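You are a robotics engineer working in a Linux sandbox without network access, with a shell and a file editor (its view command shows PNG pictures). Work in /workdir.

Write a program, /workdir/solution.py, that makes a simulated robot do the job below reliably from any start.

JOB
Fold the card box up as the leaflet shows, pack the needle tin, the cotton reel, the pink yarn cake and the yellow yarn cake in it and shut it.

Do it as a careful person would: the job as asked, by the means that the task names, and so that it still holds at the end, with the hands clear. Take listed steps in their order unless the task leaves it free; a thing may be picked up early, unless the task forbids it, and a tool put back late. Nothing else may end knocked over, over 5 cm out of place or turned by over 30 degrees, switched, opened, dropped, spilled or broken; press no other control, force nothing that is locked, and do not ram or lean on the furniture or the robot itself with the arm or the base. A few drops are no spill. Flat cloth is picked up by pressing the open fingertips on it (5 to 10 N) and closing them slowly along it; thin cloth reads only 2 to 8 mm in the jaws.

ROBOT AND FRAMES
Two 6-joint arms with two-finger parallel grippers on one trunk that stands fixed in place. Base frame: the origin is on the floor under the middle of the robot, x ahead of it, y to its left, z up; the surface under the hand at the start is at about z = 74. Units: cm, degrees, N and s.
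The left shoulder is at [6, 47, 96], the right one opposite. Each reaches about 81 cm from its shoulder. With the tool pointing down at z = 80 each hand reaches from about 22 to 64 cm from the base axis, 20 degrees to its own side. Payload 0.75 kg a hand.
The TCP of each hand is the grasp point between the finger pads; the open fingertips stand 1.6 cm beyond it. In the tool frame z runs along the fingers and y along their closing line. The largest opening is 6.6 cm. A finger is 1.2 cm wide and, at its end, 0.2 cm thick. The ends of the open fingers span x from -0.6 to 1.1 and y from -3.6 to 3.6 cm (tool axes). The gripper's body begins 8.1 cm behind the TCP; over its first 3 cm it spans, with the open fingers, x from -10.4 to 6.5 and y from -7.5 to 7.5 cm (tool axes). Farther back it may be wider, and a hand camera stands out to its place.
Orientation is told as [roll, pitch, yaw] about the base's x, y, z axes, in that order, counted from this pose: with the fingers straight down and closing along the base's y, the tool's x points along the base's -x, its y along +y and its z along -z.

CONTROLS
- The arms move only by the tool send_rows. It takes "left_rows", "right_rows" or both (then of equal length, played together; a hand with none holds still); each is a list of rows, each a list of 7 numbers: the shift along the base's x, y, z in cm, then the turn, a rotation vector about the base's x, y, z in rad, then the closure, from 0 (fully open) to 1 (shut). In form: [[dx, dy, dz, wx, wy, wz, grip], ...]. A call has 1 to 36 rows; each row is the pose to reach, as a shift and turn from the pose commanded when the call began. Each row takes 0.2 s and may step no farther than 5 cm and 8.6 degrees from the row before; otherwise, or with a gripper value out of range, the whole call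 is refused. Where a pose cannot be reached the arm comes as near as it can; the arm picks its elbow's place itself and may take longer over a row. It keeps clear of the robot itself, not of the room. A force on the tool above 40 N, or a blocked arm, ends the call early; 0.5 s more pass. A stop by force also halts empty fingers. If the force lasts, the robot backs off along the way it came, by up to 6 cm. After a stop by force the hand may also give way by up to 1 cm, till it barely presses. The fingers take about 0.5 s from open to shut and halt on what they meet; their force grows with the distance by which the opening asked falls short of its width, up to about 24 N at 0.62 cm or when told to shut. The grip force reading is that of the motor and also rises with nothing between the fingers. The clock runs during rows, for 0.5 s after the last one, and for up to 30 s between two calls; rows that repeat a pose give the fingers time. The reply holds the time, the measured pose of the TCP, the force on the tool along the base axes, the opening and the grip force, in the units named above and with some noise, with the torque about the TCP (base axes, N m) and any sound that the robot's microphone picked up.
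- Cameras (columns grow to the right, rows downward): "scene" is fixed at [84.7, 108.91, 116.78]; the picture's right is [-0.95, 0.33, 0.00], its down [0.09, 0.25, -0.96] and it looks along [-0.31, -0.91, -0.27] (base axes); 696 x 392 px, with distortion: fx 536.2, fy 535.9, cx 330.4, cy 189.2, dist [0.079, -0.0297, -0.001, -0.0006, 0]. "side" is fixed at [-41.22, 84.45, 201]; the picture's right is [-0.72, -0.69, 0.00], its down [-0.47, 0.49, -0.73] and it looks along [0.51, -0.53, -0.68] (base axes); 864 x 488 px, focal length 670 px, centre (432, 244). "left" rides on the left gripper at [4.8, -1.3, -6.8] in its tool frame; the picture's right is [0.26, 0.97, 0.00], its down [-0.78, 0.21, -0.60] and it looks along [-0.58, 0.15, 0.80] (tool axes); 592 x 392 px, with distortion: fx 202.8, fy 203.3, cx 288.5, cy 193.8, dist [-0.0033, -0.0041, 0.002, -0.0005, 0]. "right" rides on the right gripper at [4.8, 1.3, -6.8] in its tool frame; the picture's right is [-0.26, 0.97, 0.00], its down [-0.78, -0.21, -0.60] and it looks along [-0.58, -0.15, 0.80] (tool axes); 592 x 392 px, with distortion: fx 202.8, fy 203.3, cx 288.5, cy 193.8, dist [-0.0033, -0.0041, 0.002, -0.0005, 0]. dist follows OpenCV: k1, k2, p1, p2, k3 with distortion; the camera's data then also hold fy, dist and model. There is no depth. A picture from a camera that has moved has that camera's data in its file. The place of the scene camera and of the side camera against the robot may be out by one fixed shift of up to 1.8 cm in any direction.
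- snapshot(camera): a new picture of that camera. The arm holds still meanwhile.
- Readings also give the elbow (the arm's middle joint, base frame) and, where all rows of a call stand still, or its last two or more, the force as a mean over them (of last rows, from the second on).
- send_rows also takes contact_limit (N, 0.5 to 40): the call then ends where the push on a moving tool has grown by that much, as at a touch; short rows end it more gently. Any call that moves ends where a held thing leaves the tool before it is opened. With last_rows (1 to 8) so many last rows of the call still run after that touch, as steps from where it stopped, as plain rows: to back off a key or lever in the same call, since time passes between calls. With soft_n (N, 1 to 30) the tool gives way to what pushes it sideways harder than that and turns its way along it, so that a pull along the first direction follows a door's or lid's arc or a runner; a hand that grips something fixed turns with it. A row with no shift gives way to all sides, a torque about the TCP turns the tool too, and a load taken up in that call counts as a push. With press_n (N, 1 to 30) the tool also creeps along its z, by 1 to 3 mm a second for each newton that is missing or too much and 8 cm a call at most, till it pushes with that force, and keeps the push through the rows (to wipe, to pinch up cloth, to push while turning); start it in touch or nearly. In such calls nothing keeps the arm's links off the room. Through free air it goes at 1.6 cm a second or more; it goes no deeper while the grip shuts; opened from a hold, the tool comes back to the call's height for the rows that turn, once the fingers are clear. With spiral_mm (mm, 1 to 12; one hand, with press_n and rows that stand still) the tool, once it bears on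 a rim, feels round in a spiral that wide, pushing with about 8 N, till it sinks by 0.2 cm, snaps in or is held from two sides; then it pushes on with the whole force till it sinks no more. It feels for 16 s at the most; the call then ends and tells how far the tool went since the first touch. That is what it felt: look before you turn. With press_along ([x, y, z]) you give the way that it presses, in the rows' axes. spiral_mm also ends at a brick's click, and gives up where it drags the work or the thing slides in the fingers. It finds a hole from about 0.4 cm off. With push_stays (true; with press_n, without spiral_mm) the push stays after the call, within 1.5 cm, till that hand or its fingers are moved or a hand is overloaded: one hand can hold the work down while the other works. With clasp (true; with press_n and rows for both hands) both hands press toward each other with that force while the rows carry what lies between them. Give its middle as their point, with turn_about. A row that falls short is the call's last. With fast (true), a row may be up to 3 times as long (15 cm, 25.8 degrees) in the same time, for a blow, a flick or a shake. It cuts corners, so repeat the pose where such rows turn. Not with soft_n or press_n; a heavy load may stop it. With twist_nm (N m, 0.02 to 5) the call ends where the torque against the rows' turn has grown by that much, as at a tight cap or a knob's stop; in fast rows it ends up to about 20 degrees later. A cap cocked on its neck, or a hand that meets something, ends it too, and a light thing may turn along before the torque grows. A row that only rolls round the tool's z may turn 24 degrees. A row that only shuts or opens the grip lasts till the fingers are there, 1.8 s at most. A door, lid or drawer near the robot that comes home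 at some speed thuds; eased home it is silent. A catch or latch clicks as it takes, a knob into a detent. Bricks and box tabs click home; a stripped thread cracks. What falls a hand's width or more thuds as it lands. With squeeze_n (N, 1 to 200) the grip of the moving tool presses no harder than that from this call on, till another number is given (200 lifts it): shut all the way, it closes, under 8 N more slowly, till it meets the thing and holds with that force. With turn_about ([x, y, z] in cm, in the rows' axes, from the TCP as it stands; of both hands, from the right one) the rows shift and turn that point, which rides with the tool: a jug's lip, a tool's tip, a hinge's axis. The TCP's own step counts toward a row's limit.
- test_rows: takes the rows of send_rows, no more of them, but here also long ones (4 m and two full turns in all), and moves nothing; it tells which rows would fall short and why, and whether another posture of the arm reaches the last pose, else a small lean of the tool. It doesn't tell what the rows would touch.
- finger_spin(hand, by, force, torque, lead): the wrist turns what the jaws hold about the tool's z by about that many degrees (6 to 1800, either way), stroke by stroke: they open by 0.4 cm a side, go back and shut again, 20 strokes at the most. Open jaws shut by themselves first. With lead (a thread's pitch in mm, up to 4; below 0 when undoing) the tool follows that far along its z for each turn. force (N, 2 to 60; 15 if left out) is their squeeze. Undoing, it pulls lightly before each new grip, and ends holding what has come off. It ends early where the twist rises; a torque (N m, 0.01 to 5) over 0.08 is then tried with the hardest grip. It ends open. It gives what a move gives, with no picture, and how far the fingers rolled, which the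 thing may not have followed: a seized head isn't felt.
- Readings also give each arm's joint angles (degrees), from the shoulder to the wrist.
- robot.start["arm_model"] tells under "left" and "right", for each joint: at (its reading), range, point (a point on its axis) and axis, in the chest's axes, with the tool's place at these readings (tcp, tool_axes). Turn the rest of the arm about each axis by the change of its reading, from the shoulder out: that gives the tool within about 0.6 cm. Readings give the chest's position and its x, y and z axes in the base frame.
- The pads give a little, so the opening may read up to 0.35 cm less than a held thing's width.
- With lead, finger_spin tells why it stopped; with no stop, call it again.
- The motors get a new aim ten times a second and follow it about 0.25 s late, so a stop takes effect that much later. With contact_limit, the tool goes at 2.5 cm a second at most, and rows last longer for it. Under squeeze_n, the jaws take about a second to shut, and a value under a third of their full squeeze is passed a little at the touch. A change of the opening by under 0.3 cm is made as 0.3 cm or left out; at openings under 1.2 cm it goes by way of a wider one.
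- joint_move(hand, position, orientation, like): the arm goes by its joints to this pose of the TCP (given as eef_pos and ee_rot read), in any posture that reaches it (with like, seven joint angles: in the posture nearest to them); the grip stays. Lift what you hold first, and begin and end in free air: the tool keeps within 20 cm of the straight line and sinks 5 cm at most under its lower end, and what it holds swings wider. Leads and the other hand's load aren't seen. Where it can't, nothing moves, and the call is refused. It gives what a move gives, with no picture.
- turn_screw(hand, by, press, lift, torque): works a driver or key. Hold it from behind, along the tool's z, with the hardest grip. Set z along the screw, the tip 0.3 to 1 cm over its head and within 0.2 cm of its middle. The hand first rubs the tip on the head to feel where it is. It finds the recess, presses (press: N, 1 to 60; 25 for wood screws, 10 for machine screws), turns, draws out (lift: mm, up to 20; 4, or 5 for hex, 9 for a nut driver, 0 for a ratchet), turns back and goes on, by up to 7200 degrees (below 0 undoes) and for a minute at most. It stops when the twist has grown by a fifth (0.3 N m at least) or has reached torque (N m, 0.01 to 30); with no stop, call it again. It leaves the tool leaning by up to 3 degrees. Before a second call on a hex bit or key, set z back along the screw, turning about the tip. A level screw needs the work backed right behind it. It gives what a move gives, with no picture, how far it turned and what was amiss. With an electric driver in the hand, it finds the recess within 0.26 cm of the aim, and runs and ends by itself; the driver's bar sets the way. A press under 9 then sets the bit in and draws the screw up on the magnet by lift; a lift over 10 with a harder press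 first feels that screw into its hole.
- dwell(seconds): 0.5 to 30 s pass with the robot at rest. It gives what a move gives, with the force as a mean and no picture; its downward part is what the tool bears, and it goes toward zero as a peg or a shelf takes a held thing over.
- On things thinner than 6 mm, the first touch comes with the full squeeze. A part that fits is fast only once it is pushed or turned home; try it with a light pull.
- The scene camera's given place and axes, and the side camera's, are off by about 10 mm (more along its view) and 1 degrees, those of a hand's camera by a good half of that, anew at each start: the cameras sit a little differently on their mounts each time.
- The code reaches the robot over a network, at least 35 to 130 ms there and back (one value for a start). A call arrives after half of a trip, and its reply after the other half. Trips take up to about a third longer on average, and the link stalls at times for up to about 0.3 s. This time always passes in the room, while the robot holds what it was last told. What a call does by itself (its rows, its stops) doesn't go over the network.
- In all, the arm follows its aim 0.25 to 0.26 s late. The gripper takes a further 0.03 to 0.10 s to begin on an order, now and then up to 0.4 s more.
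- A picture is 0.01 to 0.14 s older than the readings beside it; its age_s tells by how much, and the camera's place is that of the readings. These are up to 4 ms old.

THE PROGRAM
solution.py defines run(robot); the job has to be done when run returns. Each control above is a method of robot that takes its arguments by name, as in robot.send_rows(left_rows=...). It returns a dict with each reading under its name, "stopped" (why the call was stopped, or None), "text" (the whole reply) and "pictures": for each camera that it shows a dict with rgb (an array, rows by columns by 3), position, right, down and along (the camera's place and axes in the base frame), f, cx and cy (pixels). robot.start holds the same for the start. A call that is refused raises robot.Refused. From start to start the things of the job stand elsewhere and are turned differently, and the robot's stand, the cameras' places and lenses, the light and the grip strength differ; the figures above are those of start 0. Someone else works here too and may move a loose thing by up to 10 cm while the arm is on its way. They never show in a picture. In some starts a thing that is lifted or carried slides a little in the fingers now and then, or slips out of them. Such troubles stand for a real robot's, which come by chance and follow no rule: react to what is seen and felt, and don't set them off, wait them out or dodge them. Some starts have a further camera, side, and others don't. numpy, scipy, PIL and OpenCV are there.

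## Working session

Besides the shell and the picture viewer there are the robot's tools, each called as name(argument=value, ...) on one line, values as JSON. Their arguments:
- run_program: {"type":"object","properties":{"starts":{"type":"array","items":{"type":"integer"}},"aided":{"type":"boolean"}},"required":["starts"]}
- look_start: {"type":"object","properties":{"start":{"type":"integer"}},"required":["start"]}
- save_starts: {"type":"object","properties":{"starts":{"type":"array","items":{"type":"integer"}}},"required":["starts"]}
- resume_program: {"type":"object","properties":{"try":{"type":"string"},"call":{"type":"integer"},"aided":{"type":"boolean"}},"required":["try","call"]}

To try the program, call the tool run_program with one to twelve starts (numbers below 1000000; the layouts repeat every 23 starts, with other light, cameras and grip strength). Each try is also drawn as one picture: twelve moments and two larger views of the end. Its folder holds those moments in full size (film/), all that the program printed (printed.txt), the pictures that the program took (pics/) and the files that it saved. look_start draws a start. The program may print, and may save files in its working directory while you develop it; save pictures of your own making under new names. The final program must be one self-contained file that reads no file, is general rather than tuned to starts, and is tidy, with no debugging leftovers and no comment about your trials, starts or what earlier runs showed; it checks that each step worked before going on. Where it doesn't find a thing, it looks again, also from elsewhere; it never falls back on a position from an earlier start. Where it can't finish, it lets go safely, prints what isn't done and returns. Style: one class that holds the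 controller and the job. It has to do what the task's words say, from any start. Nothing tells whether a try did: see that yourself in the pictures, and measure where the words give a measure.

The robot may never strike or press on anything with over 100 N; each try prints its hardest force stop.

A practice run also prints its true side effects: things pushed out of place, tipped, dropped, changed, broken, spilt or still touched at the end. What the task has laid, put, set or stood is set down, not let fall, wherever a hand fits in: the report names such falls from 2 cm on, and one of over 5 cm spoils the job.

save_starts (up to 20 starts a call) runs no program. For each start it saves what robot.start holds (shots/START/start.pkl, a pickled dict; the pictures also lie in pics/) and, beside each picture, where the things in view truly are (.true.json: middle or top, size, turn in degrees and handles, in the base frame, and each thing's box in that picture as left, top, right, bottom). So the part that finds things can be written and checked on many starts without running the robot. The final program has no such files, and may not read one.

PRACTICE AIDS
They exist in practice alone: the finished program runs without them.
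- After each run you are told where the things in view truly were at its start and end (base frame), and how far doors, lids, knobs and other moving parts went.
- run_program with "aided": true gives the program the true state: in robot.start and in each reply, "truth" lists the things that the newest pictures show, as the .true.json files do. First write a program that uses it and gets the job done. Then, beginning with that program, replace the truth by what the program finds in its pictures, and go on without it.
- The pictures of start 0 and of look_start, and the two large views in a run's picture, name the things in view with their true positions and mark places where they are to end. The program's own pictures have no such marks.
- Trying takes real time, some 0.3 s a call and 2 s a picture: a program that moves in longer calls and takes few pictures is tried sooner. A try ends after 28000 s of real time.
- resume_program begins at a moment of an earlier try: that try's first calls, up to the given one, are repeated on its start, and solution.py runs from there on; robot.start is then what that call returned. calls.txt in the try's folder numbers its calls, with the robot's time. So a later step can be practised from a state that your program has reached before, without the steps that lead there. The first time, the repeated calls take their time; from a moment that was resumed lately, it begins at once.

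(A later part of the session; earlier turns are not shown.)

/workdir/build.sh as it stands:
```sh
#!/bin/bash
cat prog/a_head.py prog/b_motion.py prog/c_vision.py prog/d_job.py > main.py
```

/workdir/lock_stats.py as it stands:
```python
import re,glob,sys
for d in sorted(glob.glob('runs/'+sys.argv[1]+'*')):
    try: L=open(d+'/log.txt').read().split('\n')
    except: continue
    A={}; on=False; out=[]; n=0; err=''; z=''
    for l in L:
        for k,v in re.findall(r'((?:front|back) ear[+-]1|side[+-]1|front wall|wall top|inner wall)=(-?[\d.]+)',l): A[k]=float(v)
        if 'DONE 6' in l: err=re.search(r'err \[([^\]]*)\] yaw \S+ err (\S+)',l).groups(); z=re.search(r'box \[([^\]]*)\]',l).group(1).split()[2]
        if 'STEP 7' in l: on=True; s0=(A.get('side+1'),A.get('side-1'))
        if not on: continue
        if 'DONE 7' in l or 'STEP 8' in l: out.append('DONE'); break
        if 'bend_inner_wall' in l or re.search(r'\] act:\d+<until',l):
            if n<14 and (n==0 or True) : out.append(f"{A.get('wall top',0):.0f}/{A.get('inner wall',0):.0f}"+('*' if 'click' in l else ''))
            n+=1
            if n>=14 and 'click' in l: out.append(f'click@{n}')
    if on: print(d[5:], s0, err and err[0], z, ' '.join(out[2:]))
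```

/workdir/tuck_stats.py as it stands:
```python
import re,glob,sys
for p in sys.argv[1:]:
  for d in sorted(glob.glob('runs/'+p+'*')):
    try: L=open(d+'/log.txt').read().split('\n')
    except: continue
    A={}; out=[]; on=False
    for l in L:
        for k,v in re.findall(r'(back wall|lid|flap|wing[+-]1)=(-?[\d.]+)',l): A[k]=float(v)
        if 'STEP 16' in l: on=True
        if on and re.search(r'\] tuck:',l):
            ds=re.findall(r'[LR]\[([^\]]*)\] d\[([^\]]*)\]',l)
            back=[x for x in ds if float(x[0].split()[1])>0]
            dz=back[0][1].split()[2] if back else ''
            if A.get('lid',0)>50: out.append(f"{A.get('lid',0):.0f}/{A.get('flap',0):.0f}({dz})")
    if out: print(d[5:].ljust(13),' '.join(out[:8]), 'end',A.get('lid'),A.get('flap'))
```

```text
truly, at the end (base frame, cm): card box middle [39.2, -1.3, 74.1], turned -2.0 degrees; needle tin middle [36.7, -4.9, 75.2], turned 178.0 degrees; card box inside top [39.2, -1.2, 74.3], turned -2.0 degrees; cotton reel middle [43.3, -4.4, 75.4], turned -73.0 degrees; pink yarn cake middle [36.2, 1.7, 75.5], turned 170.0 degrees; yellow yarn cake middle [43.2, 1.2, 75.5], turned -151.0 degrees; card box wall top middle [38.9, -9.7, 79.5], turned to 85.4 degrees (shut 90.0, open 0.0); card box front wall middle [38.9, -10.0, 76.8], turned to 89.5 degrees (shut 90.0, open 0.0); card box inner wall middle [39.0, -9.3, 76.9], turned to 93.8 degrees (shut 90.0, open 0.0); card box lid flap middle [39.0, -8.8, 77.2], turned to 87.2 degrees (shut 90.0, open 0.0); card box left front ear middle [33.7, -9.5, 76.8], turned to 89.6 degrees (shut 90.0, open 0.0); card box right front ear middle [44.1, -9.8, 76.8], turned to 89.6 degrees (shut 90.0, open 0.0); card box lid middle [39.2, -0.6, 79.4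], turned to 92.5 degrees (shut 90.0, open 0.0); card box back wall middle [39.4, 7.4, 76.8], turned to 87.7 degrees (shut 90.0, open 0.0); card box left back ear middle [34.2, 7.2, 76.8], turned to 89.6 degrees (shut 90.0, open 0.0); card box right back ear middle [44.6, 6.9, 76.8], turned to 89.5 degrees (shut 90.0, open 0.0)
truly, parts that move: card box right front ear turns from 90 (shut) to 0 (open) degrees: -0 at the start, -47.7 to 154.9 on the way, 89.6 at the end; card box left lid wing turns from 90 (shut) to 0 (open) degrees: 0 at the start, 0 to 160 on the way, 94.5 at the end; card box front wall turns from 90 (shut) to 0 (open) degrees: -0 at the start, -0.1 to 90.5 on the way, 89.5 at the end; card box left back ear turns from 90 (shut) to 0 (open) degrees: 0 at the start, -70.8 to 154.7 on the way, 89.6 at the end; card box right side turns from 90 (shut) to 0 (open) degrees: -0 at the start, -0 to 152.2 on the way, 90.6 at the end; card box wall top turns from 90 (shut) to 0 (open) degrees: -0 at the start, -0.1 to 98.1 on the way, 85.4 at the end; card box inner wall turns from 90 (shut) to 0 (open) degrees: -0 at the start, -0 to 109.8 on the way, 93.8 at the end; card box lid turns from 90 (shut) to 0 (open) degrees: 0 at the start, -1.5 to 92.5 on the way, 92.5 at the end
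The box is folded, packed and shut.
t=1041 front wall=89.5 wall top=85.4 inner wall=93.8 back wall=87.7 lid=92.5 flap=87.2 side+1=90.6 front ear+1=89.6 back ear+1=89.5 wing+1=97.3 side-1=90.1 front ear-1=89.6 back ear-1=89.6 wing-1=94.5

start 118: the program ran to its end; ended at 1085 s after 509 calls; force stops 0; side effects: none; picture: runs/106_start118/film.png
truly, at the start (base frame, cm): card box middle [35.4, -10.5, 74.1], turned -29.0 degrees; needle tin middle [54.4, -44.3, 74.9], turned -45.0 degrees; card box inside top [35.5, -10.3, 74.3], turned -29.0 degrees; cotton reel middle [23.6, -45.3, 75.1], turned -12.0 degrees; pink yarn cake middle [62.4, 29.5, 75.2], turned -52.0 degrees; yellow yarn cake middle [32.9, 36.6, 75.2], turned 48.0 degrees; card box left back ear middle [31.5, 4.6, 74.1], turned to 0.0 degrees (shut 90.0, open 0.0); card box back wall middle [41.0, -0.6, 74.1], turned to -0.0 degrees (shut 90.0, open 0.0); card box left lid wing middle [37.9, 13.9, 74.1], turned to 0.0 degrees (shut 90.0, open 0.0); card box left side middle [26.0, -5.2, 74.1], turned to -0.0 degrees (shut 90.0, open 0.0); card box lid middle [46.3, 8.8, 74.1], turned to 0.0 degrees (shut 90.0, open 0.0); card box right back ear middle [50.3, -6.0, 74.1], turned to 0.0 degrees (shut 90.0, open 0.0); card box right front ear middle [39.3, -25.6, 74.1], turned to -0.0 degrees (shut 90.0, open 0.0); card box right lid wing middle [54.9, 4.3, 74.1], turned to 0.0 degrees (shut 90.0, open 0.0); card box lid flap middle [51.3, 17.8, 74.1], turned to 0.0 degrees (shut 90.0, open 0.0); card box right side middle [44.8, -15.8, 74.1], turned to -0.0 degrees (shut 90.0, open 0.0)
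truly, at the end (base frame, cm): card box middle [38.3, 0.1, 74.1], turned 0.0 degrees; needle tin middle [35.9, -3.3, 75.2], turned 0.0 degrees; cotton reel middle [43.2, -2.8, 75.4], turned -13.0 degrees; pink yarn cake middle [35.1, 3.0, 75.5], turned -54.0 degrees; yellow yarn cake middle [41.9, 3.0, 75.5], turned 56.0 degrees; card box wall top middle [38.3, -8.2, 79.5], turned to 85.9 degrees (shut 90.0, open 0.0); card box front wall middle [38.3, -8.6, 76.8], turned to 89.5 degrees (shut 90.0, open 0.0); card box inner wall middle [38.3, -7.9, 76.9], turned to 93.3 degrees (shut 90.0, open 0.0); card box lid flap middle [38.3, -7.4, 77.2], turned to 87.2 degrees (shut 90.0, open 0.0); card box right front ear middle [43.5, -8.2, 76.8], turned to 89.6 degrees (shut 90.0, open 0.0); card box lid middle [38.3, 0.8, 79.4], turned to 92.5 degrees (shut 90.0, open 0.0); card box back wall middle [38.3, 8.9, 76.8], turned to 87.7 degrees (shut 90.0, open 0.0); card box right back ear middle [43.6, 8.4, 76.8], turned to 89.5 degrees (shut 90.0, open 0.0); card box left back ear middle [33.1, 8.5, 76.8], turned to 89.9 degrees (shut 90.0, open 0.0); card box right lid wing middle [45.7, 0.5, 77.4], turned to 98.1 degrees (shut 90.0, open 0.0); card box left lid wing middle [30.8, 0.5, 77.4], turned to 94.4 degrees (shut 90.0, open 0.0)
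truly, parts that move: card box left back ear turns from 90 (shut) to 0 (open) degrees: 0 at the start, -65.6 to 156.5 on the way, 89.9 at the end; card box back wall turns from 90 (shut) to 0 (open) degrees: -0 at the start, -0.9 to 90.5 on the way, 87.7 at the end; card box left lid wing turns from 90 (shut) to 0 (open) degrees: 0 at the start, 0 to 159.6 on the way, 94.4 at the end; card box left side turns from 90 (shut) to 0 (open) degrees: -0 at the start, -0 to 157 on the way, 90 at the end; card box lid turns from 90 (shut) to 0 (open) degrees: 0 at the start, -1.5 to 92.5 on the way, 92.5 at the end; card box right back ear turns from 90 (shut) to 0 (open) degrees: 0 at the start, -35.3 to 154.4 on the way, 89.5 at the end; card box right front ear turns from 90 (shut) to 0 (open) degrees: -0 at the start, -35.4 to 155.7 on the way, 89.6 at the end; card box right lid wing turns from 90 (shut) to 0 (open) degrees: 0 at the start, 0 to 165.6 on the way, 98.1 at the end
The box is folded, packed and shut.
t=1085 front wall=89.5 wall top=85.9 inner wall=93.3 back wall=87.7 lid=92.5 flap=87.2 side+1=89.5 front ear+1=89.6 back ear+1=89.5 wing+1=98.1 side-1=90.0 front ear-1=89.6 back ear-1=89.9 wing-1=94.4

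start 119: the program ran to its end; ended at 1058 s after 498 calls; force stops 0; side effects: none; picture: runs/106_start119/film.png
truly, at the start (base frame, cm): card box middle [46.9, -14.5, 74.1], turned 6.0 degrees; needle tin middle [45.5, -46.3, 74.9], turned 17.0 degrees; card box inside top [46.8, -14.3, 74.3], turned 6.0 degrees; cotton reel middle [29.3, -47.2, 75.1], turned -135.0 degrees; pink yarn cake middle [39.2, 30.6, 75.2], turned 61.0 degrees; yellow yarn cake middle [64.1, 23.2, 75.2], turned -98.0 degrees; card box left lid wing middle [34.7, 6.8, 74.1], turned to 0.0 degrees (shut 90.0, open 0.0); card box lid middle [44.5, 7.5, 74.1], turned to 0.0 degrees (shut 90.0, open 0.0); card box left back ear middle [34.9, -4.5, 74.1], turned to 0.0 degrees (shut 90.0, open 0.0); card box lid flap middle [43.4, 17.8, 74.1], turned to 0.0 degrees (shut 90.0, open 0.0); card box back wall middle [45.6, -3.2, 74.1], turned to -0.0 degrees (shut 90.0, open 0.0); card box right lid wing middle [54.1, 8.9, 74.1], turned to 0.0 degrees (shut 90.0, open 0.0); card box left front ear middle [37.3, -26.8, 74.1], turned to -0.0 degrees (shut 90.0, open 0.0); card box left side middle [36.1, -15.6, 74.1], turned to -0.0 degrees (shut 90.0, open 0.0); card box right back ear middle [56.4, -2.1, 74.1], turned to 0.0 degrees (shut 90.0, open 0.0); card box front wall middle [48.1, -25.7, 74.1], turned to -0.0 degrees (shut 90.0, open 0.0)
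truly, at the end (base frame, cm): card box middle [39.5, -0.1, 74.1], turned 0.0 degrees; needle tin middle [37.1, -3.5, 75.2], turned 0.0 degrees; card box inside top [39.5, 0.1, 74.3], turned 0.0 degrees; cotton reel middle [43.7, -3.2, 75.4], turned -134.0 degrees; pink yarn cake middle [36.5, 2.8, 75.5], turned 69.0 degrees; yellow yarn cake middle [41.3, 2.5, 75.5], turned -82.0 degrees; card box wall top middle [39.4, -8.5, 79.5], turned to 86.7 degrees (shut 90.0, open 0.0); card box front wall middle [39.4, -8.8, 76.8], turned to 89.5 degrees (shut 90.0, open 0.0); card box lid flap middle [39.4, -7.6, 77.2], turned to 87.3 degrees (shut 90.0, open 0.0); card box inner wall middle [39.4, -8.1, 76.9], turned to 92.5 degrees (shut 90.0, open 0.0); card box left front ear middle [34.2, -8.4, 76.8], turned to 89.6 degrees (shut 90.0, open 0.0); card box right front ear middle [44.6, -8.5, 76.8], turned to 89.6 degrees (shut 90.0, open 0.0); card box lid middle [39.5, 0.6, 79.4], turned to 92.4 degrees (shut 90.0, open 0.0); card box back wall middle [39.5, 8.7, 76.8], turned to 87.7 degrees (shut 90.0, open 0.0); card box right back ear middle [44.7, 8.2, 76.8], turned to 89.5 degrees (shut 90.0, open 0.0); card box left back ear middle [34.3, 8.3, 76.8], turned to 89.8 degrees (shut 90.0, open 0.0)
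truly, parts that move: card box left lid wing turns from 90 (shut) to 0 (open) degrees: 0 at the start, 0 to 160 on the way, 94.7 at the end; card box lid turns from 90 (shut) to 0 (open) degrees: 0 at the start, -1.5 to 92.4 on the way, 92.4 at the end; card box left back ear turns from 90 (shut) to 0 (open) degrees: 0 at the start, -55.9 to 155.8 on the way, 89.8 at the end; card box lid flap turns from 90 (shut) to 0 (open) degrees: 0 at the start, 0 to 131.1 on the way, 87.3 at the end; card box back wall turns from 90 (shut) to 0 (open) degrees: -0 at the start, -1.1 to 90.5 on the way, 87.7 at the end; card box right lid wing turns from 90 (shut) to 0 (open) degrees: 0 at the start, 0 to 163.6 on the way, 97.1 at the end; card box left front ear turns from 90 (shut) to 0 (open) degrees: -0 at the start, -56 to 155.5 on the way, 89.6 at the end; card box left side turns from 90 (shut) to 0 (open) degrees: -0 at the start, -0 to 154 on the way, 90.6 at the end
The box is folded, packed and shut.
t=1058 front wall=89.5 wall top=86.7 inner wall=92.5 back wall=87.7 lid=92.4 flap=87.3 side+1=90.7 front ear+1=89.6 back ear+1=89.5 wing+1=97.1 side-1=90.6 front ear-1=89.6 back ear-1=89.8 wing-1=94.7

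start 120: the program ran to its end; ended at 1049 s after 496 calls; force stops 0; side effects: none; picture: runs/106_start120/film.png
truly, at the start (base frame, cm): card box middle [39.2, -5.4, 74.1], turned 1.0 degrees; needle tin middle [43.2, -33.1, 74.9], turned -23.0 degrees; card box inside top [39.2, -5.3, 74.3], turned 1.0 degrees; cotton reel middle [59.0, -24.3, 75.1], turned -43.0 degrees; pink yarn cake middle [40.4, 35.3, 75.2], turned -104.0 degrees; yellow yarn cake middle [54.2, 32.4, 75.2], turned 89.0 degrees; card box wall top middle [39.4, -19.8, 74.1], turned to -0.0 degrees (shut 90.0, open 0.0); card box front wall middle [39.4, -16.8, 74.1], turned to -0.0 degrees (shut 90.0, open 0.0); card box inner wall middle [39.5, -22.7, 74.1], turned to -0.0 degrees (shut 90.0, open 0.0); card box left front ear middle [28.6, -16.9, 74.1], turned to -0.0 degrees (shut 90.0, open 0.0); card box right front ear middle [50.2, -16.5, 74.1], turned to -0.0 degrees (shut 90.0, open 0.0); card box left side middle [28.4, -5.6, 74.1], turned to -0.0 degrees (shut 90.0, open 0.0); card box left lid wing middle [29.1, 16.9, 74.1], turned to 0.0 degrees (shut 90.0, open 0.0); card box lid middle [38.9, 16.7, 74.1], turned to 0.0 degrees (shut 90.0, open 0.0); card box right side middle [50.0, -5.3, 74.1], turned to -0.0 degrees (shut 90.0, open 0.0); card box left back ear middle [28.2, 5.6, 74.1], turned to 0.0 degrees (shut 90.0, open 0.0)
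truly, at the end (base frame, cm): card box middle [39.2, -0.2, 74.1], turned -1.0 degrees; needle tin middle [36.5, -3.8, 75.2], turned -1.0 degrees; card box inside top [39.2, 0.0, 74.3], turned -1.0 degrees; cotton reel middle [42.1, -3.4, 75.4], turned -66.0 degrees; pink yarn cake middle [36.3, 2.6, 75.5], turned -98.0 degrees; yellow yarn cake middle [42.9, 2.3, 75.5], turned 94.0 degrees; card box wall top middle [39.1, -8.5, 79.5], turned to 85.5 degrees (shut 90.0, open 0.0); card box front wall middle [39.1, -8.8, 76.8], turned to 89.5 degrees (shut 90.0, open 0.0); card box inner wall middle [39.1, -8.1, 76.9], turned to 93.7 degrees (shut 90.0, open 0.0); card box lid flap middle [39.1, -7.7, 77.2], turned to 87.3 degrees (shut 90.0, open 0.0); card box left front ear middle [33.9, -8.4, 76.8], turned to 89.6 degrees (shut 90.0, open 0.0); card box right front ear middle [44.3, -8.5, 76.8], turned to 89.6 degrees (shut 90.0, open 0.0); card box lid middle [39.2, 0.6, 79.4], turned to 92.5 degrees (shut 90.0, open 0.0); card box back wall middle [39.3, 8.6, 76.8], turned to 87.7 degrees (shut 90.0, open 0.0); card box left back ear middle [34.0, 8.2, 76.8], turned to 89.6 degrees (shut 90.0, open 0.0); card box right back ear middle [44.5, 8.1, 76.8], turned to 89.6 degrees (shut 90.0, open 0.0)
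truly, parts that move: card box wall top turns from 90 (shut) to 0 (open) degrees: -0 at the start, -0.1 to 97.4 on the way, 85.5 at the end; card box front wall turns from 90 (shut) to 0 (open) degrees: -0 at the start, -0.1 to 90.5 on the way, 89.5 at the end; card box inner wall turns from 90 (shut) to 0 (open) degrees: -0 at the start, -0 to 109.9 on the way, 93.7 at the end; card box left front ear turns from 90 (shut) to 0 (open) degrees: -0 at the start, -54.7 to 156.1 on the way, 89.6 at the end; card box right front ear turns from 90 (shut) to 0 (open) degrees: -0 at the start, -43 to 155.2 on the way, 89.6 at the end; card box left side turns from 90 (shut) to 0 (open) degrees: -0 at the start, -0 to 153.6 on the way, 89.9 at the end; card box left lid wing turns from 90 (shut) to 0 (open) degrees: 0 at the start, 0 to 161.4 on the way, 95.5 at the end; card box lid turns from 90 (shut) to 0 (open) degrees: 0 at the start, -1.4 to 92.5 on the way, 92.5 at the end
The box is folded, packed and shut.
t=1049 front wall=89.5 wall top=85.5 inner wall=93.7 back wall=87.7 lid=92.5 flap=87.3 side+1=89.7 front ear+1=89.6 back ear+1=89.6 wing+1=96.1 side-1=89.9 front ear-1=89.6 back ear-1=89.6 wing-1=95.5

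start 121: the program ran to its end; ended at 1060 s after 489 calls; force stops 0; side effects: none; picture: runs/106_start121/film.png
truly, at the start (base frame, cm): card box middle [44.0, -10.1, 74.1], turned 171.0 degrees; needle tin middle [58.7, -46.3, 74.9], turned -111.0 degrees; card box inside top [44.0, -10.2, 74.3], turned 171.0 degrees; cotton reel middle [24.2, -21.4, 75.1], turned 126.0 degrees; pink yarn cake middle [38.4, 36.7, 75.2], turned 55.0 degrees; yellow yarn cake middle [57.1, 36.7, 75.2], turned -28.0 degrees; card box right back ear middle [31.6, -19.5, 74.1], turned to 0.0 degrees (shut 90.0, open 0.0); card box back wall middle [42.2, -21.2, 74.1], turned to -0.0 degrees (shut 90.0, open 0.0); card box right lid wing middle [30.8, -30.7, 74.1], turned to 0.0 degrees (shut 90.0, open 0.0); card box lid middle [40.5, -31.9, 74.1], turned to 0.0 degrees (shut 90.0, open 0.0); card box right side middle [33.3, -8.4, 74.1], turned to -0.0 degrees (shut 90.0, open 0.0); card box left back ear middle [52.9, -22.9, 74.1], turned to 0.0 degrees (shut 90.0, open 0.0); card box left lid wing middle [50.1, -33.8, 74.1], turned to 0.0 degrees (shut 90.0, open 0.0); card box left side middle [54.7, -11.7, 74.1], turned to -0.0 degrees (shut 90.0, open 0.0); card box lid flap middle [38.9, -42.1, 74.1], turned to 0.0 degrees (shut 90.0, open 0.0); card box right front ear middle [35.1, 2.7, 74.1], turned to -0.0 degrees (shut 90.0, open 0.0)
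truly, at the end (base frame, cm): card box middle [39.4, 1.0, 74.1], turned -180.0 degrees; needle tin middle [36.7, -2.5, 75.2], turned -179.0 degrees; card box inside top [39.4, 0.8, 74.3], turned -180.0 degrees; cotton reel middle [43.1, -2.4, 75.4], turned 126.0 degrees; pink yarn cake middle [36.7, 3.7, 75.5], turned 73.0 degrees; yellow yarn cake middle [42.8, 4.1, 75.5], turned -16.0 degrees; card box wall top middle [39.4, 9.3, 79.5], turned to 86.0 degrees (shut 90.0, open 0.0); card box front wall middle [39.4, 9.6, 76.8], turned to 89.5 degrees (shut 90.0, open 0.0); card box inner wall middle [39.4, 8.9, 76.9], turned to 93.2 degrees (shut 90.0, open 0.0); card box lid flap middle [39.4, 8.5, 77.1], turned to 87.0 degrees (shut 90.0, open 0.0); card box right front ear middle [34.1, 9.3, 76.8], turned to 89.6 degrees (shut 90.0, open 0.0); card box left front ear middle [44.5, 9.3, 76.8], turned to 89.6 degrees (shut 90.0, open 0.0); card box lid middle [39.4, 0.3, 79.4], turned to 92.8 degrees (shut 90.0, open 0.0); card box back wall middle [39.4, -7.8, 76.8], turned to 87.7 degrees (shut 90.0, open 0.0); card box left back ear middle [44.6, -7.4, 76.8], turned to 89.5 degrees (shut 90.0, open 0.0); card box left lid wing middle [46.9, 0.6, 77.3], turned to 96.5 degrees (shut 90.0, open 0.0)
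truly, parts that move: card box right back ear turns from 90 (shut) to 0 (open) degrees: 0 at the start, -53.4 to 155.7 on the way, 89.6 at the end; card box back wall turns from 90 (shut) to 0 (open) degrees: -0 at the start, -0.7 to 90.5 on the way, 87.7 at the end; card box right lid wing turns from 90 (shut) to 0 (open) degrees: 0 at the start, 0 to 158.8 on the way, 94 at the end; card box lid turns from 90 (shut) to 0 (open) degrees: 0 at the start, -1.7 to 92.8 on the way, 92.8 at the end; card box right side turns from 90 (shut) to 0 (open) degrees: -0 at the start, -0 to 153.3 on the way, 89.9 at the end; card box left back ear turns from 90 (shut) to 0 (open) degrees: 0 at the start, -52.8 to 155.5 on the way, 89.5 at the end; card box left lid wing turns from 90 (shut) to 0 (open) degrees: 0 at the start, 0 to 162.9 on the way, 96.5 at the end; card box left side turns from 90 (shut) to 0 (open) degrees: -0 at the start, -0 to 153 on the way, 90.8 at the end
[388] MISHAP until:781 | act:1413 | pick_up:1380 the needle tin is not between the fingers
The box is folded, packed and shut.
t=1060 front wall=89.5 wall top=86.0 inner wall=93.2 back wall=87.7 lid=92.8 flap=87.0 side+1=90.8 front ear+1=89.6 back ear+1=89.5 wing+1=96.5 side-1=89.9 front ear-1=89.6 back ear-1=89.6 wing-1=94.0

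start 122: the program ran to its end; ended at 1033 s after 493 calls; force stops 0; side effects: none; picture: runs/106_start122/film.png
truly, at the start (base frame, cm): card box middle [44.6, 0.3, 74.1], turned 165.0 degrees; needle tin middle [41.3, -40.2, 74.9], turned -38.0 degrees; card box inside top [44.6, 0.1, 74.3], turned 165.0 degrees; cotton reel middle [61.6, -49.1, 75.1], turned -64.0 degrees; pink yarn cake middle [56.4, 37.5, 75.2], turned -92.0 degrees; yellow yarn cake middle [36.2, 40.5, 75.2], turned -41.0 degrees; card box left lid wing middle [48.3, -23.9, 74.1], turned to 0.0 degrees (shut 90.0, open 0.0); card box lid middle [39.0, -21.1, 74.1], turned to 0.0 degrees (shut 90.0, open 0.0); card box lid flap middle [36.4, -31.1, 74.1], turned to 0.0 degrees (shut 90.0, open 0.0); card box right front ear middle [37.0, 13.9, 74.1], turned to -0.0 degrees (shut 90.0, open 0.0); card box back wall middle [41.7, -10.7, 74.1], turned to -0.0 degrees (shut 90.0, open 0.0); card box left back ear middle [52.2, -13.4, 74.1], turned to 0.0 degrees (shut 90.0, open 0.0); card box right side middle [34.1, 3.0, 74.1], turned to -0.0 degrees (shut 90.0, open 0.0); card box right lid wing middle [29.5, -19.0, 74.1], turned to 0.0 degrees (shut 90.0, open 0.0); card box front wall middle [47.5, 11.2, 74.1], turned to -0.0 degrees (shut 90.0, open 0.0); card box wall top middle [48.2, 14.1, 74.1], turned to -0.0 degrees (shut 90.0, open 0.0)
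truly, at the end (base frame, cm): card box middle [39.5, 0.4, 74.1], turned 180.0 degrees; needle tin middle [37.1, -3.1, 75.2], turned 0.0 degrees; card box inside top [39.5, 0.3, 74.3], turned 180.0 degrees; cotton reel middle [44.2, -2.9, 75.4], turned -62.0 degrees; pink yarn cake middle [36.0, 3.1, 75.5], turned -82.0 degrees; yellow yarn cake middle [43.3, 3.2, 75.5], turned -31.0 degrees; card box wall top middle [39.5, 8.8, 79.5], turned to 85.8 degrees (shut 90.0, open 0.0); card box front wall middle [39.5, 9.1, 76.8], turned to 89.5 degrees (shut 90.0, open 0.0); card box inner wall middle [39.5, 8.4, 76.9], turned to 93.4 degrees (shut 90.0, open 0.0); card box lid flap middle [39.5, 8.0, 77.2], turned to 87.3 degrees (shut 90.0, open 0.0); card box left front ear middle [44.7, 8.8, 76.8], turned to 89.6 degrees (shut 90.0, open 0.0); card box right front ear middle [34.3, 8.8, 76.8], turned to 89.6 degrees (shut 90.0, open 0.0); card box lid middle [39.5, -0.3, 79.4], turned to 92.5 degrees (shut 90.0, open 0.0); card box back wall middle [39.5, -8.3, 76.8], turned to 87.7 degrees (shut 90.0, open 0.0); card box left back ear middle [44.7, -7.9, 76.8], turned to 89.9 degrees (shut 90.0, open 0.0); card box right back ear middle [34.3, -7.9, 76.8], turned to 89.8 degrees (shut 90.0, open 0.0)
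truly, parts that move: card box left lid wing turns from 90 (shut) to 0 (open) degrees: 0 at the start, 0 to 161.2 on the way, 95.2 at the end; card box lid turns from 90 (shut) to 0 (open) degrees: 0 at the start, -1.6 to 92.5 on the way, 92.5 at the end; card box lid flap turns from 90 (shut) to 0 (open) degrees: 0 at the start, 0 to 129.8 on the way, 87.3 at the end; card box right front ear turns from 90 (shut) to 0 (open) degrees: -0 at the start, -59.7 to 156.1 on the way, 89.6 at the end; card box back wall turns from 90 (shut) to 0 (open) degrees: -0 at the start, -0.6 to 90.5 on the way, 87.7 at the end; card box left back ear turns from 90 (shut) to 0 (open) degrees: 0 at the start, -49.9 to 156.5 on the way, 89.9 at the end; card box right side turns from 90 (shut) to 0 (open) degrees: -0 at the start, -0 to 155.1 on the way, 89.9 at the end; card box right lid wing turns from 90 (shut) to 0 (open) degrees: 0 at the start, 0 to 161.6 on the way, 95.6 at the end
The box is folded, packed and shut.
t=1033 front wall=89.5 wall top=85.8 inner wall=93.4 back wall=87.7 lid=92.5 flap=87.3 side+1=90.3 front ear+1=89.6 back ear+1=89.9 wing+1=95.2 side-1=89.9 front ear-1=89.6 back ear-1=89.8 wing-1=95.6

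start 123: the program ran to its end; ended at 992 s after 468 calls; force stops 0; side effects: none; picture: runs/106_start123/film.png
truly, at the start (base frame, cm): card box middle [37.1, -7.4, 74.1], turned 3.0 degrees; needle tin middle [38.4, -37.9, 74.9], turned -144.0 degrees; card box inside top [37.1, -7.2, 74.3], turned 3.0 degrees; cotton reel middle [26.9, -43.0, 75.1], turned -108.0 degrees; pink yarn cake middle [34.9, 33.6, 75.2], turned -70.0 degrees; yellow yarn cake middle [40.0, 47.9, 75.2], turned 56.0 degrees; card box front wall middle [37.7, -18.7, 74.1], turned to -0.0 degrees (shut 90.0, open 0.0); card box wall top middle [37.9, -21.7, 74.1], turned to -0.0 degrees (shut 90.0, open 0.0); card box inner wall middle [38.0, -24.6, 74.1], turned to -0.0 degrees (shut 90.0, open 0.0); card box left front ear middle [26.9, -19.2, 74.1], turned to -0.0 degrees (shut 90.0, open 0.0); card box right front ear middle [48.5, -18.1, 74.1], turned to -0.0 degrees (shut 90.0, open 0.0); card box left side middle [26.3, -8.0, 74.1], turned to -0.0 degrees (shut 90.0, open 0.0); card box right side middle [47.9, -6.8, 74.1], turned to -0.0 degrees (shut 90.0, open 0.0); card box left lid wing middle [26.2, 14.5, 74.1], turned to 0.0 degrees (shut 90.0, open 0.0); card box left back ear middle [25.7, 3.3, 74.1], turned to 0.0 degrees (shut 90.0, open 0.0); card box lid middle [36.0, 14.7, 74.1], turned to 0.0 degrees (shut 90.0, open 0.0)
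truly, at the end (base frame, cm): card box middle [39.5, -0.4, 74.1], turned 0.0 degrees; needle tin middle [37.2, -4.1, 75.2], turned -179.0 degrees; cotton reel middle [43.8, -3.5, 75.4], turned -120.0 degrees; pink yarn cake middle [36.6, 2.4, 75.5], turned -58.0 degrees; yellow yarn cake middle [42.8, 2.4, 75.5], turned 55.0 degrees; card box wall top middle [39.5, -8.8, 79.5], turned to 86.2 degrees (shut 90.0, open 0.0); card box front wall middle [39.5, -9.1, 76.8], turned to 89.5 degrees (shut 90.0, open 0.0); card box inner wall middle [39.5, -8.4, 76.9], turned to 93.0 degrees (shut 90.0, open 0.0); card box lid flap middle [39.5, -8.0, 77.1], turned to 87.1 degrees (shut 90.0, open 0.0); card box left front ear middle [34.3, -8.8, 76.8], turned to 89.6 degrees (shut 90.0, open 0.0); card box right front ear middle [44.7, -8.8, 76.8], turned to 89.6 degrees (shut 90.0, open 0.0); card box lid middle [39.5, 0.3, 79.4], turned to 92.7 degrees (shut 90.0, open 0.0); card box back wall middle [39.4, 8.3, 76.8], turned to 87.7 degrees (shut 90.0, open 0.0); card box left back ear middle [34.2, 7.8, 76.8], turned to 89.8 degrees (shut 90.0, open 0.0); card box right back ear middle [44.6, 7.9, 76.8], turned to 89.7 degrees (shut 90.0, open 0.0); card box left lid wing middle [31.9, -0.1, 77.3], turned to 94.0 degrees (shut 90.0, open 0.0)
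truly, parts that move: card box front wall turns from 90 (shut) to 0 (open) degrees: -0 at the start, -0.1 to 90.5 on the way, 89.5 at the end; card box wall top turns from 90 (shut) to 0 (open) degrees: -0 at the start, -0.1 to 98.1 on the way, 86.2 at the end; card box inner wall turns from 90 (shut) to 0 (open) degrees: -0 at the start, -0 to 109.3 on the way, 93 at the end; card box left front ear turns from 90 (shut) to 0 (open) degrees: -0 at the start, -52.9 to 156.2 on the way, 89.6 at the end; card box right front ear turns from 90 (shut) to 0 (open) degrees: -0 at the start, -46 to 154.8 on the way, 89.6 at the end; card box left side turns from 90 (shut) to 0 (open) degrees: -0 at the start, -0 to 153.1 on the way, 90.1 at the end; card box right side turns from 90 (shut) to 0 (open) degrees: -0 at the start, -0 to 152.5 on the way, 90.8 at the end; card box left lid wing turns from 90 (shut) to 0 (open) degrees: 0 at the start, 0 to 158.9 on the way, 94 at the end
The box is folded, packed and shut.
t=992 front wall=89.5 wall top=86.2 inner wall=93.0 back wall=87.7 lid=92.7 flap=87.1 side+1=90.8 front ear+1=89.6 back ear+1=89.7 wing+1=95.2 side-1=90.1 front ear-1=89.6 back ear-1=89.8 wing-1=94.0
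```

```bash
cd /workdir && for s in 112 115 121; do echo "== $s"; grep -n -B7 -A6 MISHAP runs/106_start$s/log.txt | cut -c1-220; done; grep -c WRIST runs/106_*/log.txt; grep -h REACH runs/106_*/log.txt | head
```

```text
== 112
486-[453 920s] travel:373<stand_by:381     
487-[455 924s] travel:373<sight_thing:1357  R[ -0.9 -53.1   9.9] d[ 0.2 -0.2 -0. ] F[1. 1. 3.] o6.59    
488-[456 924s] THING needle tin [] ([38.0, -52.7, 74.9], -40.0)
489-[458 926s] pick_up:1376<act:1413  R[ -1.1 -53.1   3.9] d[-0.  -0.1  0. ] F[1. 0. 4.] o6.59    
490-[459 927s] pick_up:1377<act:1413  R[ -1.2 -52.9   0.8] d[-0.1 -0.  -0.1] F[ 1. -1.  3.] o6.59    
491-[460 931s] pick_up:1378<act:1413  R[ -1.4 -52.8   0.7] d[-0.3  0.  -0.2] F[-0. -1.  3.] o2.94    
492-[461 934s] carry:1387<act:1414  R[ -0.9 -51.7   9. ] d[  1.6 -48.3   0. ] F[ 0. -0.  0.] o0.0   STOP stopped in row 5 (right hand): the held thing left the tool; the commanded pose is now the measured one 
493:[461 934s] MISHAP until:781 | act:1414 | carry:1387 | go:356 | move:306 | play:348 a move was stopped
494-[462 935s] back_off:394<back_off:1612  R[ -0.9 -51.7   9. ] d[0. 0. 0.] F[-0.  0. -0.] o0.0    
495-[463 936s] back_off:396<back_off:1612  R[ -0.9 -51.7   9. ] d[0. 0. 0.] F[-1. -0.  0.] o0.0    
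496-[464 938s] back_off:394<back_off:1612  R[ -0.9 -51.7   9. ] d[-0.  0. -0.] F[3. 0. 1.] o1.5    
497-[465 939s] back_off:396<back_off:1612     
498-[466 940s] travel:371<look:601     
499-[467 944s] travel:373<look:601     
== 115
434-[397 855s] travel:373<look:601     
435-[398 855s] LOOK ok=True share 0.91 n=124 sig [0.03 0.03 0.13] box [39.64 -0.1  73.65] err [-0.06 -0.5 ] yaw -0.0 err -0.0 back wall 24±0.5/24.7
436-[400 860s] travel:373<sight_thing:1357  R[ 20.7 -35.1  10. ] d[ 0.1 -0.   0.1] F[1. 1. 4.] o6.58    
437-[401 860s] THING needle tin [(array([ 60.4, -35.2,   4.1]), np.float64(0.52))] ([60.7, -34.8, 74.9], 4.0)
438-[403 862s] pick_up:1376<act:1413  R[ 21.  -35.    3.9] d[ 0.2  0.1 -0. ] F[1. 0. 3.] o6.58    
439-[404 863s] pick_up:1377<act:1413  R[ 20.8 -35.    1. ] d[0.1 0.1 0.1] F[3. 1. 3.] o6.58    
440-[405 868s] pick_up:1378<act:1413  R[ 20.5 -35.1   0.7] d[-0.1  0.1 -0.2] F[-7. -2.  2.] o0.0    
441:[405 868s] MISHAP until:781 | act:1413 | pick_up:1380 the needle tin is not between the fingers
442-[406 870s] back_off:394<back_off:1612  R[ 20.5 -35.1   0.7] d[-0.1  0.1 -0.2] F[-7. -2.  3.] o0.0    
443-[407 871s] back_off:396<back_off:1612  R[ 20.6 -35.2   0.7] d[-0.1 -0.  -0.2] F[-8. -2.  2.] o0.0    
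444-[408 872s] back_off:394<back_off:1612  R[ 20.6 -35.1   0.6] d[ 0.  -0.  -0.3] F[3. 0. 1.] o1.5    
445-[409 875s] back_off:396<back_off:1612     
446-[410 879s] travel:373<look:601     
447-[411 879s] LOOK ok=True share 0.90 n=129 sig [0.02 0.03 0.12] box [39.79 -0.1  73.65] err [ 0.09 -0.5 ] yaw 0.0 err 0.0 back wall 24±0.5/24.7
== 121
410-[380 834s] LOOK ok=True share 0.77 n=163 sig [0.03 0.02 0.11] box [39.38  0.23 73.87] err [-0.12  0.13] yaw 179.6 err -0.4 back wall 24±0.4/24.3
411-[382 838s] travel:373<sight_thing:1357  R[19.7 46.8  9.8] d[ 0.1  0.3 -0.1] F[ 0. -1.  3.] o6.57    
412-[383 838s] THING needle tin [(array([ 58.6, -46.4,  68.9]), np.float64(0.26))] ([58.7, -46.3, 74.9], -111.0)
413-[384 840s] travel:373<stand_by:381  R[19.7 46.8  9.8] d[ 0.1  0.3 -0.1] F[0. 0. 3.] o6.57    
414-[386 842s] pick_up:1376<act:1413  R[19.5 46.8  4. ] d[0.  0.3 0.1] F[1. 0. 5.] o6.57    
415-[387 843s] pick_up:1377<act:1413  R[19.5 46.4  0.9] d[-0.   0.1  0. ] F[2. 0. 2.] o6.57    
416-[388 849s] pick_up:1378<act:1413  R[19.3 46.3  0.5] d[-0.2  0.1 -0.4] F[0. 0. 2.] o0.0    
417:[388 849s] MISHAP until:781 | act:1413 | pick_up:1380 the needle tin is not between the fingers
418-[389 851s] back_off:394<back_off:1612  R[19.3 46.3  0.5] d[-0.2  0.1 -0.4] F[1. 1. 2.] o0.0    
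419-[390 852s] back_off:396<back_off:1612  R[19.3 46.3  0.5] d[-0.2  0.1 -0.4] F[1. 0. 2.] o0.0    
420-[391 853s] back_off:394<back_off:1612  R[19.2 46.2  0.5] d[-0.3 -0.  -0.4] F[-8.  0.  2.] o1.5    
421-[392 856s] back_off:396<back_off:1612     
422-[393 859s] travel:373<stand_by:381     
423-[394 861s] travel:373<look:601     
runs/106_start112/log.txt:0
runs/106_start113/log.txt:1
runs/106_start114/log.txt:0
runs/106_start115/log.txt:1
runs/106_start116/log.txt:1
runs/106_start117/log.txt:0
runs/106_start118/log.txt:0
runs/106_start119/log.txt:0
runs/106_start120/log.txt:1
runs/106_start121/log.txt:1
runs/106_start122/log.txt:0
runs/106_start123/log.txt:1
```

```bash
cd /workdir && python3 tuck_stats.py 106 2>&1 | tail -15; python3 lock_stats.py 106 2>&1 | tail -15
```

```text
106_start112  70/74(-0.) 69/74(-0.) 69/110(0.) 78/105(0.3) 78/97(0.2) end 92.4 87.3
106_start113  69/75(0.) 69/75(0.1) 69/104(-0.) 79/97(0.2) 79/97(0.1) end 92.5 87.2
106_start114  67/74(0.2) 67/74(0.2) 67/106(0.2) 77/97(0.3) 77/97(0.4) end 92.4 87.3
106_start115  70/74(-0.) 69/74(0.1) 69/107(0.1) 80/103(0.2) 80/97(0.2) end 92.6 87.1
106_start116  70/74(0.) 69/74(0.2) 69/108(0.1) 80/101(0.3) 80/96(0.2) end 92.4 87.3
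106_start117  67/74(0.2) 67/74(0.1) 67/108(0.2) 78/100(0.2) 78/96(0.3) end 92.5 87.2
106_start118  67/74(0.2) 67/74(0.3) 67/106(0.2) 78/98(0.3) 78/98(0.3) end 92.5 87.2
106_start119  67/74(0.2) 67/74(0.3) 67/103(0.2) 78/96(0.3) 78/96(0.3) end 92.4 87.3
106_start120  68/75(0.1) 68/75(0.3) 68/109(0.2) 79/100(0.3) 79/96(0.2) end 92.5 87.3
106_start121  68/73(0.1) 68/73(0.2) 68/104(0.1) 78/97(0.2) 78/97(0.3) end 92.8 87.0
106_start122  69/74(0.1) 69/74(0.1) 69/107(0.1) 80/101(0.1) 80/97(0.2) end 92.5 87.3
106_start123  67/73(0.2) 67/73(0.1) 67/104(0.2) 78/97(0.2) 78/97(0.3) end 92.7 87.1
106_start112 (90.9, 90.1)  0.67 -0.42 73.88 60/13 81/12 97/13 97/24 97/36 97/52 97/52 97/63 97/61 71/110 71/110 77/103 click@25 DONE
106_start113 (91.7, 90.1) -0.54 -0.34 73.77 57/13 70/18 80/29 95/27 98/37 98/48 97/58 95/66 97/62 71/110 71/110 81/99* click@14 DONE
106_start114 (91.2, 89.7) -0.34 -0.01 73.66 61/13 78/13 97/11 98/21 98/35 98/36 98/51 98/61 97/61 71/109 71/109 77/103 click@15 DONE
106_start115 (90.3, 90.7)  0.01 -0.4  73.66 62/13 80/12 98/12 99/22 99/35 99/38 99/54 97/62 97/62 70/110 70/110 72/108 click@25 DONE
106_start116 (90.2, 89.8) -0.2   0.16 73.85 57/13 74/13 97/11 97/22 97/35 97/50 97/52 97/63 97/62 71/110 73/107 81/100* click@14 DONE
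106_start117 (90.9, 90.1) 0.19 0.86 73.62 62/13 79/12 97/12 98/20 98/36 98/40 97/55 97/64 97/63 70/110 70/110 81/100* click@14 DONE
106_start118 (88.9, 90.0)  0.53 -0.55 73.8 60/13 75/13 97/12 97/22 97/37 97/40 97/54 97/63 97/62 71/109 71/109 72/108 click@27 DONE
106_start119 (91.1, 90.8)  0.29 -0.28 73.79 60/13 80/12 98/13 98/21 98/34 98/36 98/52 98/61 98/61 71/109 71/109 81/100* click@14 DONE
106_start120 (89.7, 89.8)  0.21 -0.19 73.67 59/13 76/13 96/11 97/21 97/34 97/44 97/55 96/64 97/61 70/110 70/110 81/100* click@14 DONE
106_start121 (91.0, 89.8) -0.02  0.09 73.87 58/13 77/13 97/11 98/22 98/35 98/39 98/52 98/54 96/63 96/62 71/110 72/108 click@15 DONE
106_start122 (90.8, 89.7)  0.61 -0.28 73.9 61/13 80/11 97/11 97/20 97/34 98/38 98/54 96/64 96/62 70/110 70/110 81/100* click@14 DONE
106_start123 (91.2, 90.3)  0.36 -0.05 74. 60/13 78/12 97/12 98/20 98/35 98/37 98/55 98/62 98/62 71/109 71/109 81/100* click@14 DONE
```

```bash
cd /workdir && for s in 112 115 121; do echo "== $s"; grep  -E "THING needle|MISHAP|STEP 12|DONE 12" runs/106_start$s/log.txt | cut -c1-200; done; grep -h WRIST runs/106_*/log.txt | cut -c1-200
```

```text
== 112
[38 58s] THING needle tin [(array([ 38.4, -53. , 139.6]), np.float64(1.07))] ([38.0, -52.7, 74.9], -40.0)
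[38 58s] THING needle tin [(array([ 38.1, -53.1, 147.5]), np.float64(1.35))] ([38.0, -52.7, 74.9], -40.0)
[38 58s] THING needle tin [(array([ 38.4, -53.1, 140.4]), np.float64(0.99))] ([38.0, -52.7, 74.9], -40.0)
[38 58s] THING needle tin [(array([ 38.3, -53.1, 139.9]), np.float64(0.96))] ([38.0, -52.7, 74.9], -40.0)
[431 878s] STEP 12 pack the needle tin
[448 908s] THING needle tin [] ([38.0, -52.7, 74.9], -40.0)
[452 917s] THING needle tin [(array([ 38.4, -53. , 140.1]), np.float64(0.81)), (array([ 38.2, -52.5, 143.4]), np.float64(1.5))] ([38.0, -52.7, 74.9], -40.0)
[456 924s] THING needle tin [] ([38.0, -52.7, 74.9], -40.0)
[461 934s] MISHAP until:781 | act:1414 | carry:1387 | go:356 | move:306 | play:348 a move was stopped
[471 948s] THING needle tin [(array([ 38.6, -52.8, 164.6]), np.float64(0.5)), (array([ 38.8, -52.9, 164.9]), np.float64(1.36))] ([38.1, -52.4, 74.9], -15.0)
[482 975s] DONE 12 pack the needle tin box [39.85 -0.09 73.88] err [ 0.65 -0.49] yaw -0.3 err -0.3 front wall=89.5 wall top=85.9 inner wall=93.3 back wall=25.2 flap=74.1 side+1=90.6 front ear+1=89.6 b
== 115
[38 59s] THING needle tin [(array([ 60.4, -35.3,   5.7]), np.float64(1.06))] ([60.7, -34.8, 74.9], 4.0)
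[38 59s] THING needle tin [(array([ 60.2, -35.2,   4.6]), np.float64(1.05))] ([60.7, -34.8, 74.9], 4.0)
[384 828s] STEP 12 pack the needle tin
[401 860s] THING needle tin [(array([ 60.4, -35.2,   4.1]), np.float64(0.52))] ([60.7, -34.8, 74.9], 4.0)
[405 868s] MISHAP until:781 | act:1413 | pick_up:1380 the needle tin is not between the fingers
[414 884s] THING needle tin [(array([ 62.4, -42.1,   0.9]), np.float64(0.86))] ([62.8, -41.7, 74.9], 1.0)
[418 887s] THING needle tin [(array([ 62.4, -42.1,   1.1]), np.float64(0.58))] ([62.8, -41.7, 74.9], 1.0)
[429 910s] DONE 12 pack the needle tin box [39.72 -0.09 73.65] err [ 0.02 -0.49] yaw -0.1 err -0.1 front wall=89.5 wall top=85.8 inner wall=93.4 back wall=24.7 flap=74.5 side+1=90.1 front ear+1=89.6 b
== 121
[38 60s] THING needle tin [(array([ 58.4, -46.2,  58.4]), np.float64(1.73))] ([58.7, -46.3, 74.9], -111.0)
[38 60s] THING needle tin [(array([ 58.6, -46.4,  69.2]), np.float64(0.56)), (array([ 58.2, -46.2,  68.6]), np.float64(0.88))] ([58.7, -46.3, 74.9], -111.0)
[38 60s] THING needle tin [(array([ 58.6, -46.4,  68.2]), np.float64(0.85)), (array([ 57.9, -45.8,  67.6]), np.float64(1.64))] ([58.7, -46.3, 74.9], -111.0)
[38 60s] THING needle tin [(array([ 58.7, -46.3,  70.1]), np.float64(0.87)), (array([ 57.7, -46.1,  71.9]), np.float64(1.65))] ([58.7, -46.3, 74.9], -111.0)
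[366 808s] STEP 12 pack the needle tin
[383 838s] THING needle tin [(array([ 58.6, -46.4,  68.9]), np.float64(0.26))] ([58.7, -46.3, 74.9], -111.0)
[388 849s] MISHAP until:781 | act:1413 | pick_up:1380 the needle tin is not between the fingers
[398 865s] THING needle tin [(array([ 68.3, -43.9,  82.5]), np.float64(0.66))] ([68.2, -43.8, 74.9], -101.0)
[402 869s] THING needle tin [(array([ 68.1, -43.9,  79.6]), np.float64(0.58)), (array([ 67.7, -44.1,  81.4]), np.float64(1.3))] ([68.2, -43.8, 74.9], -101.0)
[415 898s] DONE 12 pack the needle tin box [39.46  0.26 73.87] err [-0.04  0.16] yaw 179.6 err -0.4 front wall=89.5 wall top=86.6 inner wall=92.6 back wall=24.3 flap=73.1 side+1=90.8 front ear+1=89.6 
[165 317s] WRIST press:386<act:1072 left j4 61.0 73.0 j5 30.0 33.0 now [ 36.  26. 109.  57.  34. -96.]
[154 306s] WRIST press:386<act:1072 left j4 60.0 71.0 j5 31.0 35.0 now [  35.   27.  108.   57.   36. -100.]
[175 339s] WRIST press:386<act:1072 left j4 61.0 72.0 j5 30.0 34.0 now [ 36.  26. 108.  56.  35. -97.]
[174 330s] WRIST press:386<act:1072 left j4 62.0 74.0 j5 32.0 35.0 now [ 35.  26. 108.  59.  36. -96.]
[153 309s] WRIST press:386<act:1072 right j4 60.0 72.0 j5 31.0 34.0 now [ 36.  27. 108.  56.  36. -96.]
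[152 293s] WRIST press:386<act:1072 left j4 62.0 74.0 j5 33.0 36.0 now [ 35.  26. 109.  59.  37. -96.]
```

```bash
cd /workdir && cat vw.py | head -40; python3 vw.py raw 2 runs/106_start112/view448.pkl runs/106_start112/view452.pkl runs/106_start112/view456.pkl runs/106_start112/view471.pkl
```

```text
import sys,pickle,glob
from main import *
np.set_printoptions(precision=2,suppress=True,linewidth=200)
def loadview(f):
    d=pickle.load(open(f,'rb'));p=BoxPacker.__new__(BoxPacker);p.tints={};p.__dict__.update(d['state']);pic=dict(d['pic']);pic['rgb']=cv2.imdecode(pic['rgb'],1)
    p.rgb=pic['rgb'];p.T=d['truth'];p.where=d['where'];p.file=f
    return p,p.read_picture(d['hand'],pic)
KEYS={'flap':'lid flap'}
def tname(p,n):
    if isinstance(n,str): return 'card box '+KEYS.get(n,n)
    return f"card box {'right' if n[1]*p.mirror>0 else 'left'} {'lid wing' if n[0]=='wing' else n[0]}"
def true_angles(p): return {n:p.T.get(tname(p,n),{}).get('now',0) for n in PANELS}
def draw(p,v,angles=None,kinds=False):
    im=p.rgb[:,:,::-1].copy()
    if kinds: im=(im*0.5+np.where(v.kinds[...,None]>0,(0,100,0),np.where(v.kinds[...,None]<0,(100,0,0),(0,0,0)))).astype(np.uint8)
    if angles is not None:
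        for part in p.shape(angles).values():
            for x,y in p.pixels(v,p.origin+part.rim@p.axes.T):
                if 0<x<591 and 0<y<391: im[int(y+.5),int(x+.5)]=(0,0,255)
    im=im[::-1,::-1].copy();cv2.putText(im,p.file[5:-4],(5,15),0,0.5,(0,0,255),1);return im
def sheet(ims,cols,out='v/m.png',sc=1):
    while len(ims)%cols: ims.append(ims[0]*0)
    im=np.vstack([np.hstack(ims[i:i+cols]) for i in range(0,len(ims),cols)]);cv2.imwrite(out,cv2.resize(im,None,fx=sc,fy=sc,interpolation=cv2.INTER_AREA if sc<1 else cv2.INTER_CUBIC))
if __name__=='__main__':
    mode=sys.argv[1];ims=[]
    for f in sys.argv[3:]:
        p,v=loadview(f)
        if 'r' in mode: ims.append(draw(p,v))
        if 'k' in mode: ims.append(draw(p,v,true_angles(p) if 't' in mode else p.angles,True))
        if 'o' in mode: ims.append(draw(p,v,true_angles(p) if 't' in mode else p.angles))
    sheet(ims,int(sys.argv[2]))
```

View /workdir/v/m.png

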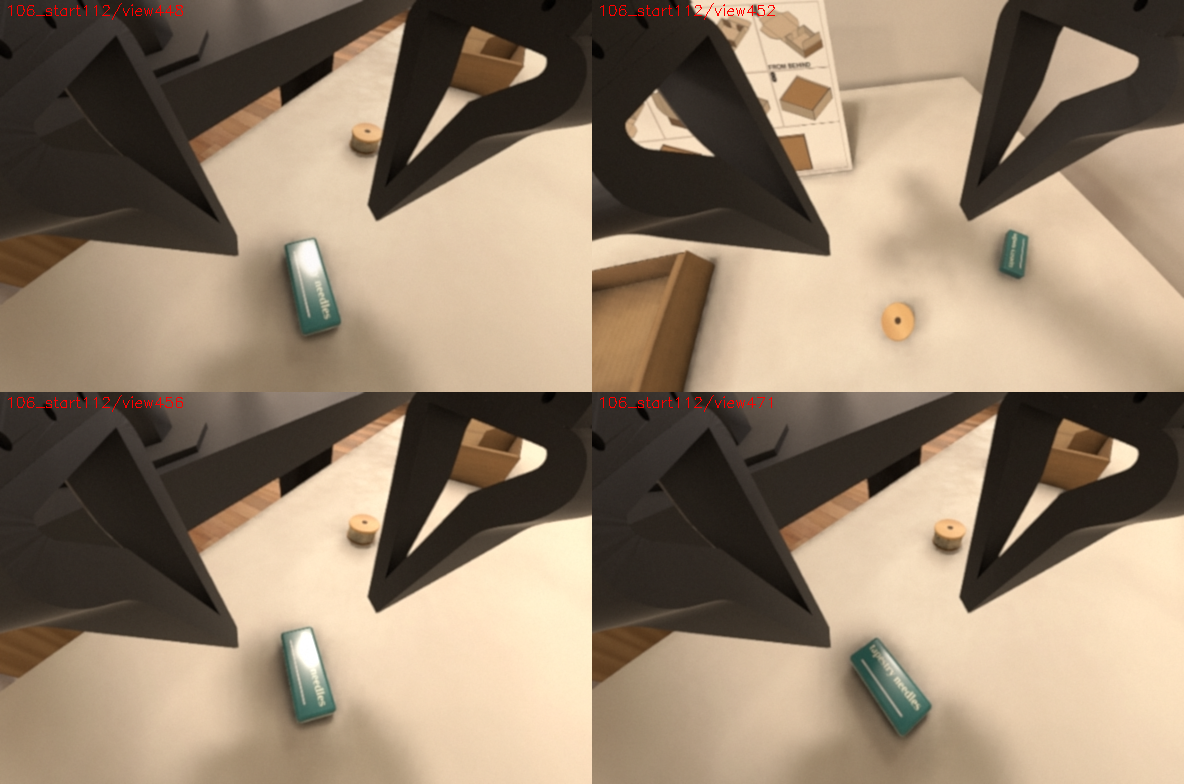

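```bash
cd /workdir && ./build.sh && cp main.py solution.py && cp main.py solution_107.py && cp -r prog prog_107 && python3 -m py_compile solution.py && grep -n -i -E "truth|pickle|open\(|trial|start [0-9]|debug|TODO" solution.py; md5sum solution.py
```

```text
817:            trials = [self.fit_fingers(view) for view in views if view.hand == hand][-3:]
819:                trials, key=lambda trial: (np.abs(trial[1](trial[0])) < 1).sum())
209155064466576b37b15032953e0270  solution.py
```

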